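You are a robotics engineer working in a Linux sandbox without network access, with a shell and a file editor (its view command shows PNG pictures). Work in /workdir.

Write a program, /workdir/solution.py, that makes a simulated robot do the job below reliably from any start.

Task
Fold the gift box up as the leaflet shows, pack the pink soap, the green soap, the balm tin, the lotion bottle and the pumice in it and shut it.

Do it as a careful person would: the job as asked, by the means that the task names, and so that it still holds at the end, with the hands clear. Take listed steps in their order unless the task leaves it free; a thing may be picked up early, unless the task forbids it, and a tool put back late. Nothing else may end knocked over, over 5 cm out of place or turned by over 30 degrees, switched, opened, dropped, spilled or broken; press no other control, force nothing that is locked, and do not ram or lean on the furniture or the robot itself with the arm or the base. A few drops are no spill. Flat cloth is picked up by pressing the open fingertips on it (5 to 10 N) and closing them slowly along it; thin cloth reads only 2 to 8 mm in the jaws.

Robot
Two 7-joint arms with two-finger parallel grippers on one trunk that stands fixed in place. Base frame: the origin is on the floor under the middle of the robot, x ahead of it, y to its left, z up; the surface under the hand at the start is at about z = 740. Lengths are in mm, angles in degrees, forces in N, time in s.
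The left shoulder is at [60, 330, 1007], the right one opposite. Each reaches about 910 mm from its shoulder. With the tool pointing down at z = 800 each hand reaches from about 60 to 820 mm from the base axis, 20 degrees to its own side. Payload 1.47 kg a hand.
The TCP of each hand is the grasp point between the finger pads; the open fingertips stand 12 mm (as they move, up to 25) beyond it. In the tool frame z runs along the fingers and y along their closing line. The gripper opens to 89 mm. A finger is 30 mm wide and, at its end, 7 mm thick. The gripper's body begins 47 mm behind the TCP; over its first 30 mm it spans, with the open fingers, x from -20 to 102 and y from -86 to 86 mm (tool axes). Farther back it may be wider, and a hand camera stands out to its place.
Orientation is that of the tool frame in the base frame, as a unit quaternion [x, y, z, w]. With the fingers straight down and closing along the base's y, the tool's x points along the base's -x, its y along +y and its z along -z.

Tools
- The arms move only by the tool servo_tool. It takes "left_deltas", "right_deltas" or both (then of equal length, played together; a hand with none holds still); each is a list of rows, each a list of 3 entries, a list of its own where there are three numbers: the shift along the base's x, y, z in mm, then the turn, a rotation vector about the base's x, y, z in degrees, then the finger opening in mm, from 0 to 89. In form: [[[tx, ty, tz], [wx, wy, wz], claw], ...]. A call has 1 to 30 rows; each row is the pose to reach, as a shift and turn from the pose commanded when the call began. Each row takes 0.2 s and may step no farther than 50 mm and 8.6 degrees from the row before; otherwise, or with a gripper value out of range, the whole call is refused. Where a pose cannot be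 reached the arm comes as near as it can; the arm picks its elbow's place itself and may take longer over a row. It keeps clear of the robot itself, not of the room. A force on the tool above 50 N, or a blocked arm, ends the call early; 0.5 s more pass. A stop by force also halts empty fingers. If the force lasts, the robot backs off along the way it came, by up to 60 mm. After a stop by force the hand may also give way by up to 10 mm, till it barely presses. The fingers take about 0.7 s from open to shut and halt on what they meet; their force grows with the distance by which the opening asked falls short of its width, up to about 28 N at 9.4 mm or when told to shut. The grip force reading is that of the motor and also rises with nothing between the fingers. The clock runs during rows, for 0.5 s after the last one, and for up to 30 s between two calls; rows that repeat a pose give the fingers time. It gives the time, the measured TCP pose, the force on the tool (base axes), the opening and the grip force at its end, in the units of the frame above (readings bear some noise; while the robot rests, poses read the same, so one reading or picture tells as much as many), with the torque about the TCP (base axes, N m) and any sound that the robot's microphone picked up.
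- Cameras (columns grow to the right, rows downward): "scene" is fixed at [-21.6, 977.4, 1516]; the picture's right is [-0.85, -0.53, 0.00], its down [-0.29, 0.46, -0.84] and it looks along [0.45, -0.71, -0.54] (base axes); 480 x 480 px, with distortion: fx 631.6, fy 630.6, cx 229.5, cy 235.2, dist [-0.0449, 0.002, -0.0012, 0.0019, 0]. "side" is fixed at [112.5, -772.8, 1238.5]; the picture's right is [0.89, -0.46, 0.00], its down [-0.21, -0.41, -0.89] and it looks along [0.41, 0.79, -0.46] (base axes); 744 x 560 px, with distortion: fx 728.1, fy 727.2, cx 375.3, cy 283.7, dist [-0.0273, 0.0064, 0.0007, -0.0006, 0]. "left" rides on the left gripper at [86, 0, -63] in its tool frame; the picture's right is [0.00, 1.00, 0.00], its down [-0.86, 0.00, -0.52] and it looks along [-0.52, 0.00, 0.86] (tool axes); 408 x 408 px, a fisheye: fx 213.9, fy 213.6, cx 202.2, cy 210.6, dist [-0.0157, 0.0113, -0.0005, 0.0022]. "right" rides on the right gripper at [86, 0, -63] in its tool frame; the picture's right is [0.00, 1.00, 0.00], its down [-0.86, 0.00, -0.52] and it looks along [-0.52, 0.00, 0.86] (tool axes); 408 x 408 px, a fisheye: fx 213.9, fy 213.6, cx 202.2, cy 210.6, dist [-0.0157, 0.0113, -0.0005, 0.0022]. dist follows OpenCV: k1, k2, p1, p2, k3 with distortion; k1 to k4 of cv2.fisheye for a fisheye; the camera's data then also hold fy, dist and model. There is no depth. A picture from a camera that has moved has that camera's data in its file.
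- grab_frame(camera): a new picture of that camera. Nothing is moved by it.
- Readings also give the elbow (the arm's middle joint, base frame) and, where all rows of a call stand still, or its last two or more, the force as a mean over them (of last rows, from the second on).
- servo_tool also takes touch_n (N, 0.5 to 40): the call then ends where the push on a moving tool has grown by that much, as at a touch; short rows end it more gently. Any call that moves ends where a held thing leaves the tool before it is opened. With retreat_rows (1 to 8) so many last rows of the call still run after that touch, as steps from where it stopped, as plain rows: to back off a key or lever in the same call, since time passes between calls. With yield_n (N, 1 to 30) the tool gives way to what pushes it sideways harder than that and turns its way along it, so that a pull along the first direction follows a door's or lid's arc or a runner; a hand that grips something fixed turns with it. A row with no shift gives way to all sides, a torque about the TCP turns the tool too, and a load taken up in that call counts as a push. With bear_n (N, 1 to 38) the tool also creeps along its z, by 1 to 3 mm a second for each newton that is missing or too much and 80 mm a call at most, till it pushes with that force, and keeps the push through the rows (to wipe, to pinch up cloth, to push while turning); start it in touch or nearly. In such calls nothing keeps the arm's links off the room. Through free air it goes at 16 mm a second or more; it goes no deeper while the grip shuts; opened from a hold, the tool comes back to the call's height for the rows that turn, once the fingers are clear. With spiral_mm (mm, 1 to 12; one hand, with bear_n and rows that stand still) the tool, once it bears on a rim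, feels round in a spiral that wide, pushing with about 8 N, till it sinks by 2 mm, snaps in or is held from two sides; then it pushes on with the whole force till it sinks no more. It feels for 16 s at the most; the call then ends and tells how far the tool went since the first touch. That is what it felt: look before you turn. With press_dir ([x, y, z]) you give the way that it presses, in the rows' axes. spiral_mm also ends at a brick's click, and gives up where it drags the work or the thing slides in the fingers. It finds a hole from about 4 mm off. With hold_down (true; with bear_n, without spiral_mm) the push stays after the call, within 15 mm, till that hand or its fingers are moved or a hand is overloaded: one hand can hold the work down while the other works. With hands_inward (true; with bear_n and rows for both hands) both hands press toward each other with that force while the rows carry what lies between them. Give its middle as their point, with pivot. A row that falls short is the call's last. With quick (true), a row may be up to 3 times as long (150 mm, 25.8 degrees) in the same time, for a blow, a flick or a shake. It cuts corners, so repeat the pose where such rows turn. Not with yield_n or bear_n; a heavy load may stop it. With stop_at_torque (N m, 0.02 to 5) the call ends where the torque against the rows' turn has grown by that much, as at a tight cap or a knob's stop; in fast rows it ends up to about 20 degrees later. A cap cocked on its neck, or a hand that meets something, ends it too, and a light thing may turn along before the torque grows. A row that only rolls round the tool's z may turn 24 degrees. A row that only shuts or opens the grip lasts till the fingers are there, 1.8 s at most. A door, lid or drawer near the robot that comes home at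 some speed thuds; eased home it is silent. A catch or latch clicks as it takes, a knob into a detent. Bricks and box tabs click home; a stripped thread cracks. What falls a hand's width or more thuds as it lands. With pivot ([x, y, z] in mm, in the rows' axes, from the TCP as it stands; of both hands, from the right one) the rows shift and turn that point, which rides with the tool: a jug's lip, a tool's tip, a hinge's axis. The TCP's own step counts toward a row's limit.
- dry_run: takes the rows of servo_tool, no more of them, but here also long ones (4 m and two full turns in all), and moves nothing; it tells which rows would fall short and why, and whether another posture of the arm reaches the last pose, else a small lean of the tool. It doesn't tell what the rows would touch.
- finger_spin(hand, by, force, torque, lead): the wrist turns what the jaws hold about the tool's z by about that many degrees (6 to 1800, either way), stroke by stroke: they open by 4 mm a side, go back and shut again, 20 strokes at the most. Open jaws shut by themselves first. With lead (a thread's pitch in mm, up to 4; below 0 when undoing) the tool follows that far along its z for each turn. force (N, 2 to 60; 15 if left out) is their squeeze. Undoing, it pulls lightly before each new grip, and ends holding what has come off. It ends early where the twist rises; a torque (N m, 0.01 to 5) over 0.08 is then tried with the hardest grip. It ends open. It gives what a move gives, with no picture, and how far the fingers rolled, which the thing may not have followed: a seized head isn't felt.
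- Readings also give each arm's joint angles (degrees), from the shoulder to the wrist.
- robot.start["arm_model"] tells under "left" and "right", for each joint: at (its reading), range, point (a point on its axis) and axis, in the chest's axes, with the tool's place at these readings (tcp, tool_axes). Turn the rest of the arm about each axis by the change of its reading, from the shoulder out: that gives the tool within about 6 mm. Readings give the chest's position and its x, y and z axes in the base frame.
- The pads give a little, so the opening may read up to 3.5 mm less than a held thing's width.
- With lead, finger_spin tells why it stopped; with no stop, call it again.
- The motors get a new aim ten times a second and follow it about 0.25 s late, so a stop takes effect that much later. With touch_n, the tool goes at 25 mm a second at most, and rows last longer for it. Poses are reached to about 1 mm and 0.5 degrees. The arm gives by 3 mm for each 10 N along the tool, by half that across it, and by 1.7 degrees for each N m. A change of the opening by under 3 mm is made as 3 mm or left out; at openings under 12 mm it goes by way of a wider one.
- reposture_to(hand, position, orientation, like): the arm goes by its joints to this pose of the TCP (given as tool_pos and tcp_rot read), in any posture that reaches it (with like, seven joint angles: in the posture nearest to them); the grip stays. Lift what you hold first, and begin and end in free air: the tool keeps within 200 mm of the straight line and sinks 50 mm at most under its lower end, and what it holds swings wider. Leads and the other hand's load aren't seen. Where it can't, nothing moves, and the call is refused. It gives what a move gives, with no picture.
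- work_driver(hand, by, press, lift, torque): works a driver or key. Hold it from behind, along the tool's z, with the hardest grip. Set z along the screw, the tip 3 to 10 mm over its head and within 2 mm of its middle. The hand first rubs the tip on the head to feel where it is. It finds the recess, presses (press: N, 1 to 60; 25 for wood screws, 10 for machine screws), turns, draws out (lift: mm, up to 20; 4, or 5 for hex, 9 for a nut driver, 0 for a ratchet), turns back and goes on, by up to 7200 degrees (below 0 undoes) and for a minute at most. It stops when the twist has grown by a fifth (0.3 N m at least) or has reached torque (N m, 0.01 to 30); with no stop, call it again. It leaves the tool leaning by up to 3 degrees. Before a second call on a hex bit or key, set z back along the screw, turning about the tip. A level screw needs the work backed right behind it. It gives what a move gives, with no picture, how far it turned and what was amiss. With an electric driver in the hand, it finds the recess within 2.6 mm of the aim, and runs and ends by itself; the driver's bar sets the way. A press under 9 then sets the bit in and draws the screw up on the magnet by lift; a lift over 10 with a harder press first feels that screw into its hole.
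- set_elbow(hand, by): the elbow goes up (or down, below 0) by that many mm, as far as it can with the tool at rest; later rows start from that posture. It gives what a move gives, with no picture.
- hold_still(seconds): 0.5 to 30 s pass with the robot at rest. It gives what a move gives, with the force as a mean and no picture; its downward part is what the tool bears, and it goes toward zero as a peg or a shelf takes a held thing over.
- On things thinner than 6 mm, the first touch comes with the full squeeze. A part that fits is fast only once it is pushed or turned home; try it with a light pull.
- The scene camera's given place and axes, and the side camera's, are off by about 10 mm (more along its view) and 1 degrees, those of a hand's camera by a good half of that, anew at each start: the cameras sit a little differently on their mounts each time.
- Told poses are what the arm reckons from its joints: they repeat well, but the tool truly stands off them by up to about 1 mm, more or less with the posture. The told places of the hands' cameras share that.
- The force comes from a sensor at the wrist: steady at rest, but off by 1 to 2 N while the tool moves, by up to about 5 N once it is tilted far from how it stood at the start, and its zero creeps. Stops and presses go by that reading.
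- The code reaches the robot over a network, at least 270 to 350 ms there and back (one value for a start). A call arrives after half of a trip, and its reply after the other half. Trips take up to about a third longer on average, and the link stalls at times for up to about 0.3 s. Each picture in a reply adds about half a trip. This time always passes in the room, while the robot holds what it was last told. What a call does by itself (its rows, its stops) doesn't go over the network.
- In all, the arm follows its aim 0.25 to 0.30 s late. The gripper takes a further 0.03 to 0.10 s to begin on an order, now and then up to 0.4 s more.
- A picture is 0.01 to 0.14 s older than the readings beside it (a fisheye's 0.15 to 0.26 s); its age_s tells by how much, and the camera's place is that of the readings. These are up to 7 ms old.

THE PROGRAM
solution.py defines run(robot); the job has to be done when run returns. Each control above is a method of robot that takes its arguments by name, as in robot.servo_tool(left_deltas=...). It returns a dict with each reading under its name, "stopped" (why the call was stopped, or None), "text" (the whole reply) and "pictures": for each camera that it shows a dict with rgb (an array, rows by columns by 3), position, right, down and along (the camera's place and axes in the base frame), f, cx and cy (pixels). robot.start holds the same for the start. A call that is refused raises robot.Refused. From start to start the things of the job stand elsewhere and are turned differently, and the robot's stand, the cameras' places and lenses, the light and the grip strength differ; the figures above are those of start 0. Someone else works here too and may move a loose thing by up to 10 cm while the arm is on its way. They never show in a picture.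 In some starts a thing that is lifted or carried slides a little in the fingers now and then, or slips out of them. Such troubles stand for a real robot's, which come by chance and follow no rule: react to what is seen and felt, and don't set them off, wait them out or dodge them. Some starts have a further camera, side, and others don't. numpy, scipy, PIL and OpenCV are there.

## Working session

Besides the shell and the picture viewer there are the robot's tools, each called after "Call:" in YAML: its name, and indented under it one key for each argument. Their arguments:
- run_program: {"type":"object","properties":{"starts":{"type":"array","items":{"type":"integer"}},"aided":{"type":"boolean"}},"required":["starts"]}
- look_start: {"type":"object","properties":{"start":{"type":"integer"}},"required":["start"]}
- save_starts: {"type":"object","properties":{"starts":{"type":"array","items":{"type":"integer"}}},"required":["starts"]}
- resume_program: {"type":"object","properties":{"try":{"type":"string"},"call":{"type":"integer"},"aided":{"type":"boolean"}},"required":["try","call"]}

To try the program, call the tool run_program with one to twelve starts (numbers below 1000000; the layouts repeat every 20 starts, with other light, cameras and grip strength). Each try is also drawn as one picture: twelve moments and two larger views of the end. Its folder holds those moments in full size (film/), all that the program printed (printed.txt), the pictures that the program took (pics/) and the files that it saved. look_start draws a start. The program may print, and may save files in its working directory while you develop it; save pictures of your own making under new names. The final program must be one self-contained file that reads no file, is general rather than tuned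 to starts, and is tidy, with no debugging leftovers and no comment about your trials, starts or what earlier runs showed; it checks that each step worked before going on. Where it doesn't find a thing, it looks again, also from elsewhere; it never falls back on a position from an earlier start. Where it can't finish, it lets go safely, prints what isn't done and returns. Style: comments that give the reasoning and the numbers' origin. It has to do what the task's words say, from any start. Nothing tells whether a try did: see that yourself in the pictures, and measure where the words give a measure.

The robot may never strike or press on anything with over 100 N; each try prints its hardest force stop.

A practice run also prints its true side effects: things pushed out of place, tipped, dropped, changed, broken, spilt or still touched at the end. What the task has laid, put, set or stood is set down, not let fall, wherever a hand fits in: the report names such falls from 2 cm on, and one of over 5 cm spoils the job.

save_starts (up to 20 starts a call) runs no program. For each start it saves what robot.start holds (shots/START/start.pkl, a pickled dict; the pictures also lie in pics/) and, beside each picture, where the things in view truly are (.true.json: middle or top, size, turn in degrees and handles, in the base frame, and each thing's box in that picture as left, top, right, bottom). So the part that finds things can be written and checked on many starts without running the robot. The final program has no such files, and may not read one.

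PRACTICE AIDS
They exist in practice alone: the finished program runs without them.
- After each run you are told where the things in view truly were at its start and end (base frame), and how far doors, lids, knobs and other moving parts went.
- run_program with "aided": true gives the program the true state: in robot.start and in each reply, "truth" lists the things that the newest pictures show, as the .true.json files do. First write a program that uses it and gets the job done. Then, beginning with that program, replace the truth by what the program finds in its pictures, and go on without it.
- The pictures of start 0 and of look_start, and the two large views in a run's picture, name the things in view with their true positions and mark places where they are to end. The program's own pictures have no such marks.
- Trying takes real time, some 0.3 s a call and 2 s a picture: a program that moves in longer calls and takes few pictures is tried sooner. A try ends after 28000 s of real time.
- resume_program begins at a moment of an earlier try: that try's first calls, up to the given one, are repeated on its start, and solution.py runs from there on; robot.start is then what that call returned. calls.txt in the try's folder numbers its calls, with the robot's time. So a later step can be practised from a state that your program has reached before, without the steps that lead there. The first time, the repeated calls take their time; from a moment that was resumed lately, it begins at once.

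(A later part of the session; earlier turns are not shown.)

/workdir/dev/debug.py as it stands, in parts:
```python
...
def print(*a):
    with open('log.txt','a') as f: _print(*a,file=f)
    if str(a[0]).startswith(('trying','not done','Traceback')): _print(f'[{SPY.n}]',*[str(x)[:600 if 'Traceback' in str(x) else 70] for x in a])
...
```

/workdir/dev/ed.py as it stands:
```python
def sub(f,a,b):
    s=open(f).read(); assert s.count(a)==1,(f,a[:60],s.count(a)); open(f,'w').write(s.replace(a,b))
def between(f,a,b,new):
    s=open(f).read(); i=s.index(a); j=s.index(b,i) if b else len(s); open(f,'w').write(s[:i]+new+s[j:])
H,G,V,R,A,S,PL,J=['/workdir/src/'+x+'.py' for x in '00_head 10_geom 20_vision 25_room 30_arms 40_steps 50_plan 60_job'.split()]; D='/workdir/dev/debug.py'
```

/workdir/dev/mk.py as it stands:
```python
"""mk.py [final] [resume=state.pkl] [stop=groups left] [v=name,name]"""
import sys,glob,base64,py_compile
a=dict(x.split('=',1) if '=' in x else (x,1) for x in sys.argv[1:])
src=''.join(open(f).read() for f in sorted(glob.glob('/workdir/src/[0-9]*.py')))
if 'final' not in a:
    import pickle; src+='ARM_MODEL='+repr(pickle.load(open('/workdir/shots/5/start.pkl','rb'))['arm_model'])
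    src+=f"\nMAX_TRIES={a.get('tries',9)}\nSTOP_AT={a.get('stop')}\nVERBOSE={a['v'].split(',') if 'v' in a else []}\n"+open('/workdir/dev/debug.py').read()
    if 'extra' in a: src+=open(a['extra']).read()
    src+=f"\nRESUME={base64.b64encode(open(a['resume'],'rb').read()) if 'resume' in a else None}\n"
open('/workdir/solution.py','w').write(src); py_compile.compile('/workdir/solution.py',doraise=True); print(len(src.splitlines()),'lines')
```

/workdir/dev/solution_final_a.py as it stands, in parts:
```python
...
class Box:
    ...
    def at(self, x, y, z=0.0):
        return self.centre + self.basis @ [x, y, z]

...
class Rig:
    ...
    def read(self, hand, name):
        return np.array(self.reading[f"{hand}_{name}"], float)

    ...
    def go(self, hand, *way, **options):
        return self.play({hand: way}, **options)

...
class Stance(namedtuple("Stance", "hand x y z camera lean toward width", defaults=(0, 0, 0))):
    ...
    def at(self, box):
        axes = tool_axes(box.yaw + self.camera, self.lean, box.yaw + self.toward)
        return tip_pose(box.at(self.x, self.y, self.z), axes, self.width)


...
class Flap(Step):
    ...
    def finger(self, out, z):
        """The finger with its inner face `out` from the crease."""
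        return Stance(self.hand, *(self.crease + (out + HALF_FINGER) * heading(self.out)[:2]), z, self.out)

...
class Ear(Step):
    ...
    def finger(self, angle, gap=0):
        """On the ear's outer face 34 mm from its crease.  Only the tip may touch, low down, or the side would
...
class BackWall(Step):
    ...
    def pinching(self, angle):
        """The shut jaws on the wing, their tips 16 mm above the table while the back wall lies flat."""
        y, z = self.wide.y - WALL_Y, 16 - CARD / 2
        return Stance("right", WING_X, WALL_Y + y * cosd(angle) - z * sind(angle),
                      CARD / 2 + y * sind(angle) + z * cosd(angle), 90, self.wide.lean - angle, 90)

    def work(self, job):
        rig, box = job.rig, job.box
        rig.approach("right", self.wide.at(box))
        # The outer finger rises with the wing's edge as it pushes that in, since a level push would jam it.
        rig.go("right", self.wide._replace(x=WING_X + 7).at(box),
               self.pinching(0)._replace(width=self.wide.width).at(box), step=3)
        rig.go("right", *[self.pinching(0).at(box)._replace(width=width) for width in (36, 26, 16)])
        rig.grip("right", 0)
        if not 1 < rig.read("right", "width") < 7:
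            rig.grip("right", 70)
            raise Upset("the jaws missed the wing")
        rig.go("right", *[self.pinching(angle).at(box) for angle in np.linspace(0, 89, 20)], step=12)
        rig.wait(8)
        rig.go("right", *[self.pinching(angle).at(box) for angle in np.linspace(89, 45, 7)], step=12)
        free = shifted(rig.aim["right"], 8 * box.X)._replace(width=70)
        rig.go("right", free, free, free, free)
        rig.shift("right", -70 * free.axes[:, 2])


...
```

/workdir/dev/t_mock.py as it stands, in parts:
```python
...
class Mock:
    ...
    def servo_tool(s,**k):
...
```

```bash
cd /workdir; cat > solution.py <<'EOF'
import numpy as np
def run(robot):
    def show(r,tag):
        print(tag,r['time'],{k[0]+k[-7:]:np.round(r[k],1).tolist() for k in ('left_tool_pos','left_contact_force','left_mean force','right_contact_force','right_width','right_gripper_force') if k in r},(r.get('stopped') or '')[:60])
    show(robot.servo_tool(right_deltas=[[[0,0,0],[0,0,0],w] for w in (12,8,4)]),'steps')
    show(robot.servo_tool(right_deltas=[[[0,0,0],[0,0,0],0]]),0)
EOF
```

```text
(no output)
```

Call:
resume_program:
  try: "075_start109"
  call: 375

```text
start 109: the program ran to its end; ended at 819 s after 2 calls; force stops 0; side effects: gift box is still touched; gift box right dust is still touched; picture: runs/078_start109/film.png
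truly, at the start (base frame, mm): gift box middle [348.0, 236.0, 741.0], turned -42.0 degrees; pink soap middle [302.0, -280.0, 759.0], turned -38.0 degrees; gift box inside top [349.0, 237.0, 743.0], turned -42.0 degrees; green soap middle [446.0, -290.0, 759.0], turned -38.0 degrees; balm tin middle [394.0, -357.0, 758.0], turned -38.0 degrees; lotion bottle middle [355.0, -220.0, 759.0], turned -38.0 degrees; pumice middle [408.0, -160.0, 759.0], turned -38.0 degrees; gift box right front ear middle [370.0, 81.0, 741.0], turned to -0.0 degrees (shut 90.0, open 0.0); gift box right side middle [437.0, 155.0, 741.0], turned to 0.0 degrees (shut 90.0, open 0.0); gift box right back ear middle [503.0, 227.0, 741.0], turned to 0.0 degrees (shut 90.0, open 0.0); gift box fittings board middle [412.0, -252.0, 744.0], turned -38.0 degrees; gift box front wall middle [282.0, 163.0, 741.0], turned to -0.0 degrees (shut 90.0, open 0.0); gift box wall top middle [264.0, 143.0, 741.0], turned to -0.0 degrees (shut 90.0, open 0.0); gift box inner wall middle [245.0, 123.0, 741.0], turned to -0.0 degrees (shut 90.0, open 0.0); gift box back wall middle [414.0, 309.0, 741.0], turned to -0.0 degrees (shut 90.0, open 0.0); gift box right lid wing middle [561.0, 305.0, 741.0], turned to 0.0 degrees (shut 90.0, open 0.0)
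truly, at the end (base frame, mm): gift box middle [335.0, 160.0, 741.0], turned -96.0 degrees; pink soap middle [302.0, -280.0, 759.0], turned -38.0 degrees; gift box inside top [337.0, 160.0, 743.0], turned -96.0 degrees; green soap middle [446.0, -290.0, 759.0], turned -38.0 degrees; balm tin middle [394.0, -357.0, 758.0], turned -38.0 degrees; lotion bottle middle [355.0, -220.0, 759.0], turned -38.0 degrees; pumice middle [408.0, -160.0, 759.0], turned -38.0 degrees; gift box right lid wing middle [519.0, 49.0, 760.0], turned to 88.9 degrees (shut 90.0, open 0.0); gift box left side middle [345.0, 256.0, 766.0], turned to 89.4 degrees (shut 90.0, open 0.0); gift box inner wall middle [268.0, 167.0, 767.0], turned to 97.9 degrees (shut 90.0, open 0.0); gift box wall top middle [264.0, 167.0, 790.0], turned to 81.1 degrees (shut 90.0, open 0.0); gift box front wall middle [261.0, 167.0, 766.0], turned to 89.5 degrees (shut 90.0, open 0.0); gift box left back ear middle [410.0, 223.0, 766.0], turned to 94.2 degrees (shut 90.0, open 0.0); gift box lid middle [525.0, 141.0, 741.0], turned to -0.0 degrees (shut 90.0, open 0.0); gift box lid flap middle [589.0, 135.0, 761.0], turned to 103.2 degrees (shut 90.0, open 0.0); gift box right front ear middle [258.0, 100.0, 766.0], turned to 89.6 degrees (shut 90.0, open 0.0)
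truly, parts that move: gift box right front ear turns from 90 (shut) to 0 (open) degrees: -0 at the start, -0 to 89.6 on the way, 89.6 at the end; gift box right side turns from 90 (shut) to 0 (open) degrees: 0 at the start, 0 to 0 on the way, 0 at the end; gift box right back ear turns from 90 (shut) to 0 (open) degrees: 0 at the start, 0 to 94.5 on the way, 94.4 at the end; gift box front wall turns from 90 (shut) to 0 (open) degrees: -0 at the start, -0 to 89.5 on the way, 89.5 at the end; gift box wall top turns from 90 (shut) to 0 (open) degrees: -0 at the start, -0 to 81.1 on the way, 81.1 at the end; gift box inner wall turns from 90 (shut) to 0 (open) degrees: -0 at the start, -0 to 97.9 on the way, 97.9 at the end; gift box back wall turns from 90 (shut) to 0 (open) degrees: -0 at the start, -0 to -0 on the way, -0 at the end; gift box right lid wing turns from 90 (shut) to 0 (open) degrees: 0 at the start, 0 to 88.9 on the way, 88.9 at the end
steps 813.0 {'lool_pos': [323.2, 199.9, 770.2], 'lt_force': [-2.5, 1.9, 18.6], 'ln force': [-2.6, 1.6, 18.3], 'rt_force': [1.4, -2.8, 2.3], 'rt_width': 3.1, 'rr_force': 3.9} 
0 818.9 {'lool_pos': [323.3, 199.8, 770.2], 'lt_force': [-2.5, 1.6, 18.1], 'ln force': [-2.5, 1.6, 18.2], 'rt_force': [1.6, -2.6, 2.2], 'rt_width': 3.1, 'rr_force': 3.9}
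```

```bash
cd /workdir; sed -i 's/(12,8,4)/(12,8)/' solution.py; cat solution.py | tail -3
```

```text
        print(tag,r['time'],{k[0]+k[-7:]:np.round(r[k],1).tolist() for k in ('left_tool_pos','left_contact_force','left_mean force','right_contact_force','right_width','right_gripper_force') if k in r},(r.get('stopped') or '')[:60])
    show(robot.servo_tool(right_deltas=[[[0,0,0],[0,0,0],w] for w in (12,8)]),'steps')
    show(robot.servo_tool(right_deltas=[[[0,0,0],[0,0,0],0]]),0)
```

Call:
resume_program:
  try: "075_start109"
  call: 375

```text
start 109: the program ran to its end; ended at 813 s after 2 calls; force stops 0; side effects: gift box is still touched; gift box right dust is still touched; picture: runs/079_start109/film.png
truly, at the start (base frame, mm): gift box middle [348.0, 236.0, 741.0], turned -42.0 degrees; pink soap middle [302.0, -280.0, 759.0], turned -38.0 degrees; gift box inside top [349.0, 237.0, 743.0], turned -42.0 degrees; green soap middle [446.0, -290.0, 759.0], turned -38.0 degrees; balm tin middle [394.0, -357.0, 758.0], turned -38.0 degrees; lotion bottle middle [355.0, -220.0, 759.0], turned -38.0 degrees; pumice middle [408.0, -160.0, 759.0], turned -38.0 degrees; gift box right front ear middle [370.0, 81.0, 741.0], turned to -0.0 degrees (shut 90.0, open 0.0); gift box right side middle [437.0, 155.0, 741.0], turned to 0.0 degrees (shut 90.0, open 0.0); gift box right back ear middle [503.0, 227.0, 741.0], turned to 0.0 degrees (shut 90.0, open 0.0); gift box fittings board middle [412.0, -252.0, 744.0], turned -38.0 degrees; gift box front wall middle [282.0, 163.0, 741.0], turned to -0.0 degrees (shut 90.0, open 0.0); gift box wall top middle [264.0, 143.0, 741.0], turned to -0.0 degrees (shut 90.0, open 0.0);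 gift box inner wall middle [245.0, 123.0, 741.0], turned to -0.0 degrees (shut 90.0, open 0.0); gift box back wall middle [414.0, 309.0, 741.0], turned to -0.0 degrees (shut 90.0, open 0.0); gift box right lid wing middle [561.0, 305.0, 741.0], turned to 0.0 degrees (shut 90.0, open 0.0)
truly, at the end (base frame, mm): gift box middle [335.0, 160.0, 741.0], turned -96.0 degrees; pink soap middle [302.0, -280.0, 759.0], turned -38.0 degrees; gift box inside top [337.0, 160.0, 743.0], turned -96.0 degrees; green soap middle [446.0, -290.0, 759.0], turned -38.0 degrees; balm tin middle [394.0, -357.0, 758.0], turned -38.0 degrees; lotion bottle middle [355.0, -220.0, 759.0], turned -38.0 degrees; pumice middle [408.0, -160.0, 759.0], turned -38.0 degrees; gift box right lid wing middle [519.0, 49.0, 760.0], turned to 89.4 degrees (shut 90.0, open 0.0); gift box left side middle [345.0, 256.0, 766.0], turned to 89.4 degrees (shut 90.0, open 0.0); gift box inner wall middle [268.0, 167.0, 767.0], turned to 97.9 degrees (shut 90.0, open 0.0); gift box wall top middle [264.0, 167.0, 790.0], turned to 81.1 degrees (shut 90.0, open 0.0); gift box front wall middle [261.0, 167.0, 766.0], turned to 89.5 degrees (shut 90.0, open 0.0); gift box left back ear middle [410.0, 223.0, 766.0], turned to 94.2 degrees (shut 90.0, open 0.0); gift box lid middle [525.0, 141.0, 741.0], turned to -0.1 degrees (shut 90.0, open 0.0); gift box lid flap middle [589.0, 135.0, 761.0], turned to 103.2 degrees (shut 90.0, open 0.0); gift box right front ear middle [258.0, 100.0, 766.0], turned to 89.6 degrees (shut 90.0, open 0.0)
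truly, parts that move: gift box right front ear turns from 90 (shut) to 0 (open) degrees: -0 at the start, -0 to 89.6 on the way, 89.6 at the end; gift box right side turns from 90 (shut) to 0 (open) degrees: 0 at the start, 0 to 0 on the way, 0 at the end; gift box right back ear turns from 90 (shut) to 0 (open) degrees: 0 at the start, 0 to 94.5 on the way, 94.5 at the end; gift box front wall turns from 90 (shut) to 0 (open) degrees: -0 at the start, -0 to 89.5 on the way, 89.5 at the end; gift box wall top turns from 90 (shut) to 0 (open) degrees: -0 at the start, -0 to 81.1 on the way, 81.1 at the end; gift box inner wall turns from 90 (shut) to 0 (open) degrees: -0 at the start, -0 to 97.9 on the way, 97.9 at the end; gift box back wall turns from 90 (shut) to 0 (open) degrees: -0 at the start, -0 to -0 on the way, -0 at the end; gift box right lid wing turns from 90 (shut) to 0 (open) degrees: 0 at the start, 0 to 89.4 on the way, 89.4 at the end
steps 811.9 {'lool_pos': [323.2, 199.9, 770.2], 'lt_force': [-2.5, 1.6, 18.2], 'ln force': [-2.6, 1.6, 18.2], 'rt_force': [0.6, -2.6, 1.8], 'rt_width': 7.9, 'rr_force': 1.1} 
0 813.2 {'lool_pos': [323.3, 199.8, 770.2], 'lt_force': [-2.5, 1.7, 18.3], 'ln force': [-2.5, 1.6, 18.2], 'rt_force': [1.5, -2.6, 2.1], 'rt_width': 3.1, 'rr_force': 24.8}
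```

```bash
cd /workdir; python3 - <<'EOF'
exec(open('dev/ed.py').read())
sub(S,'''        rig.go("right", *[self.pinching(0).at(box)._replace(width=width) for width in (36, 26, 16)])
''','''        # Snapping shut would jolt the card under the holding finger.  From 8 mm, the full squeeze still comes.
        rig.go("right", *[self.pinching(0).at(box)._replace(width=width) for width in (36, 26, 16, 12, 8)])
''')
EOF
python3 dev/mk.py final; diff solution.py dev/solution_final_a.py; cp solution.py dev/solution_final_b.py
```

```text
1699 lines
1093,1094c1093
<         # Snapping shut would jolt the card under the holding finger.  From 8 mm, the full squeeze still comes.
<         rig.go("right", *[self.pinching(0).at(box)._replace(width=width) for width in (36, 26, 16, 12, 8)])
---
>         rig.go("right", *[self.pinching(0).at(box)._replace(width=width) for width in (36, 26, 16)])
```

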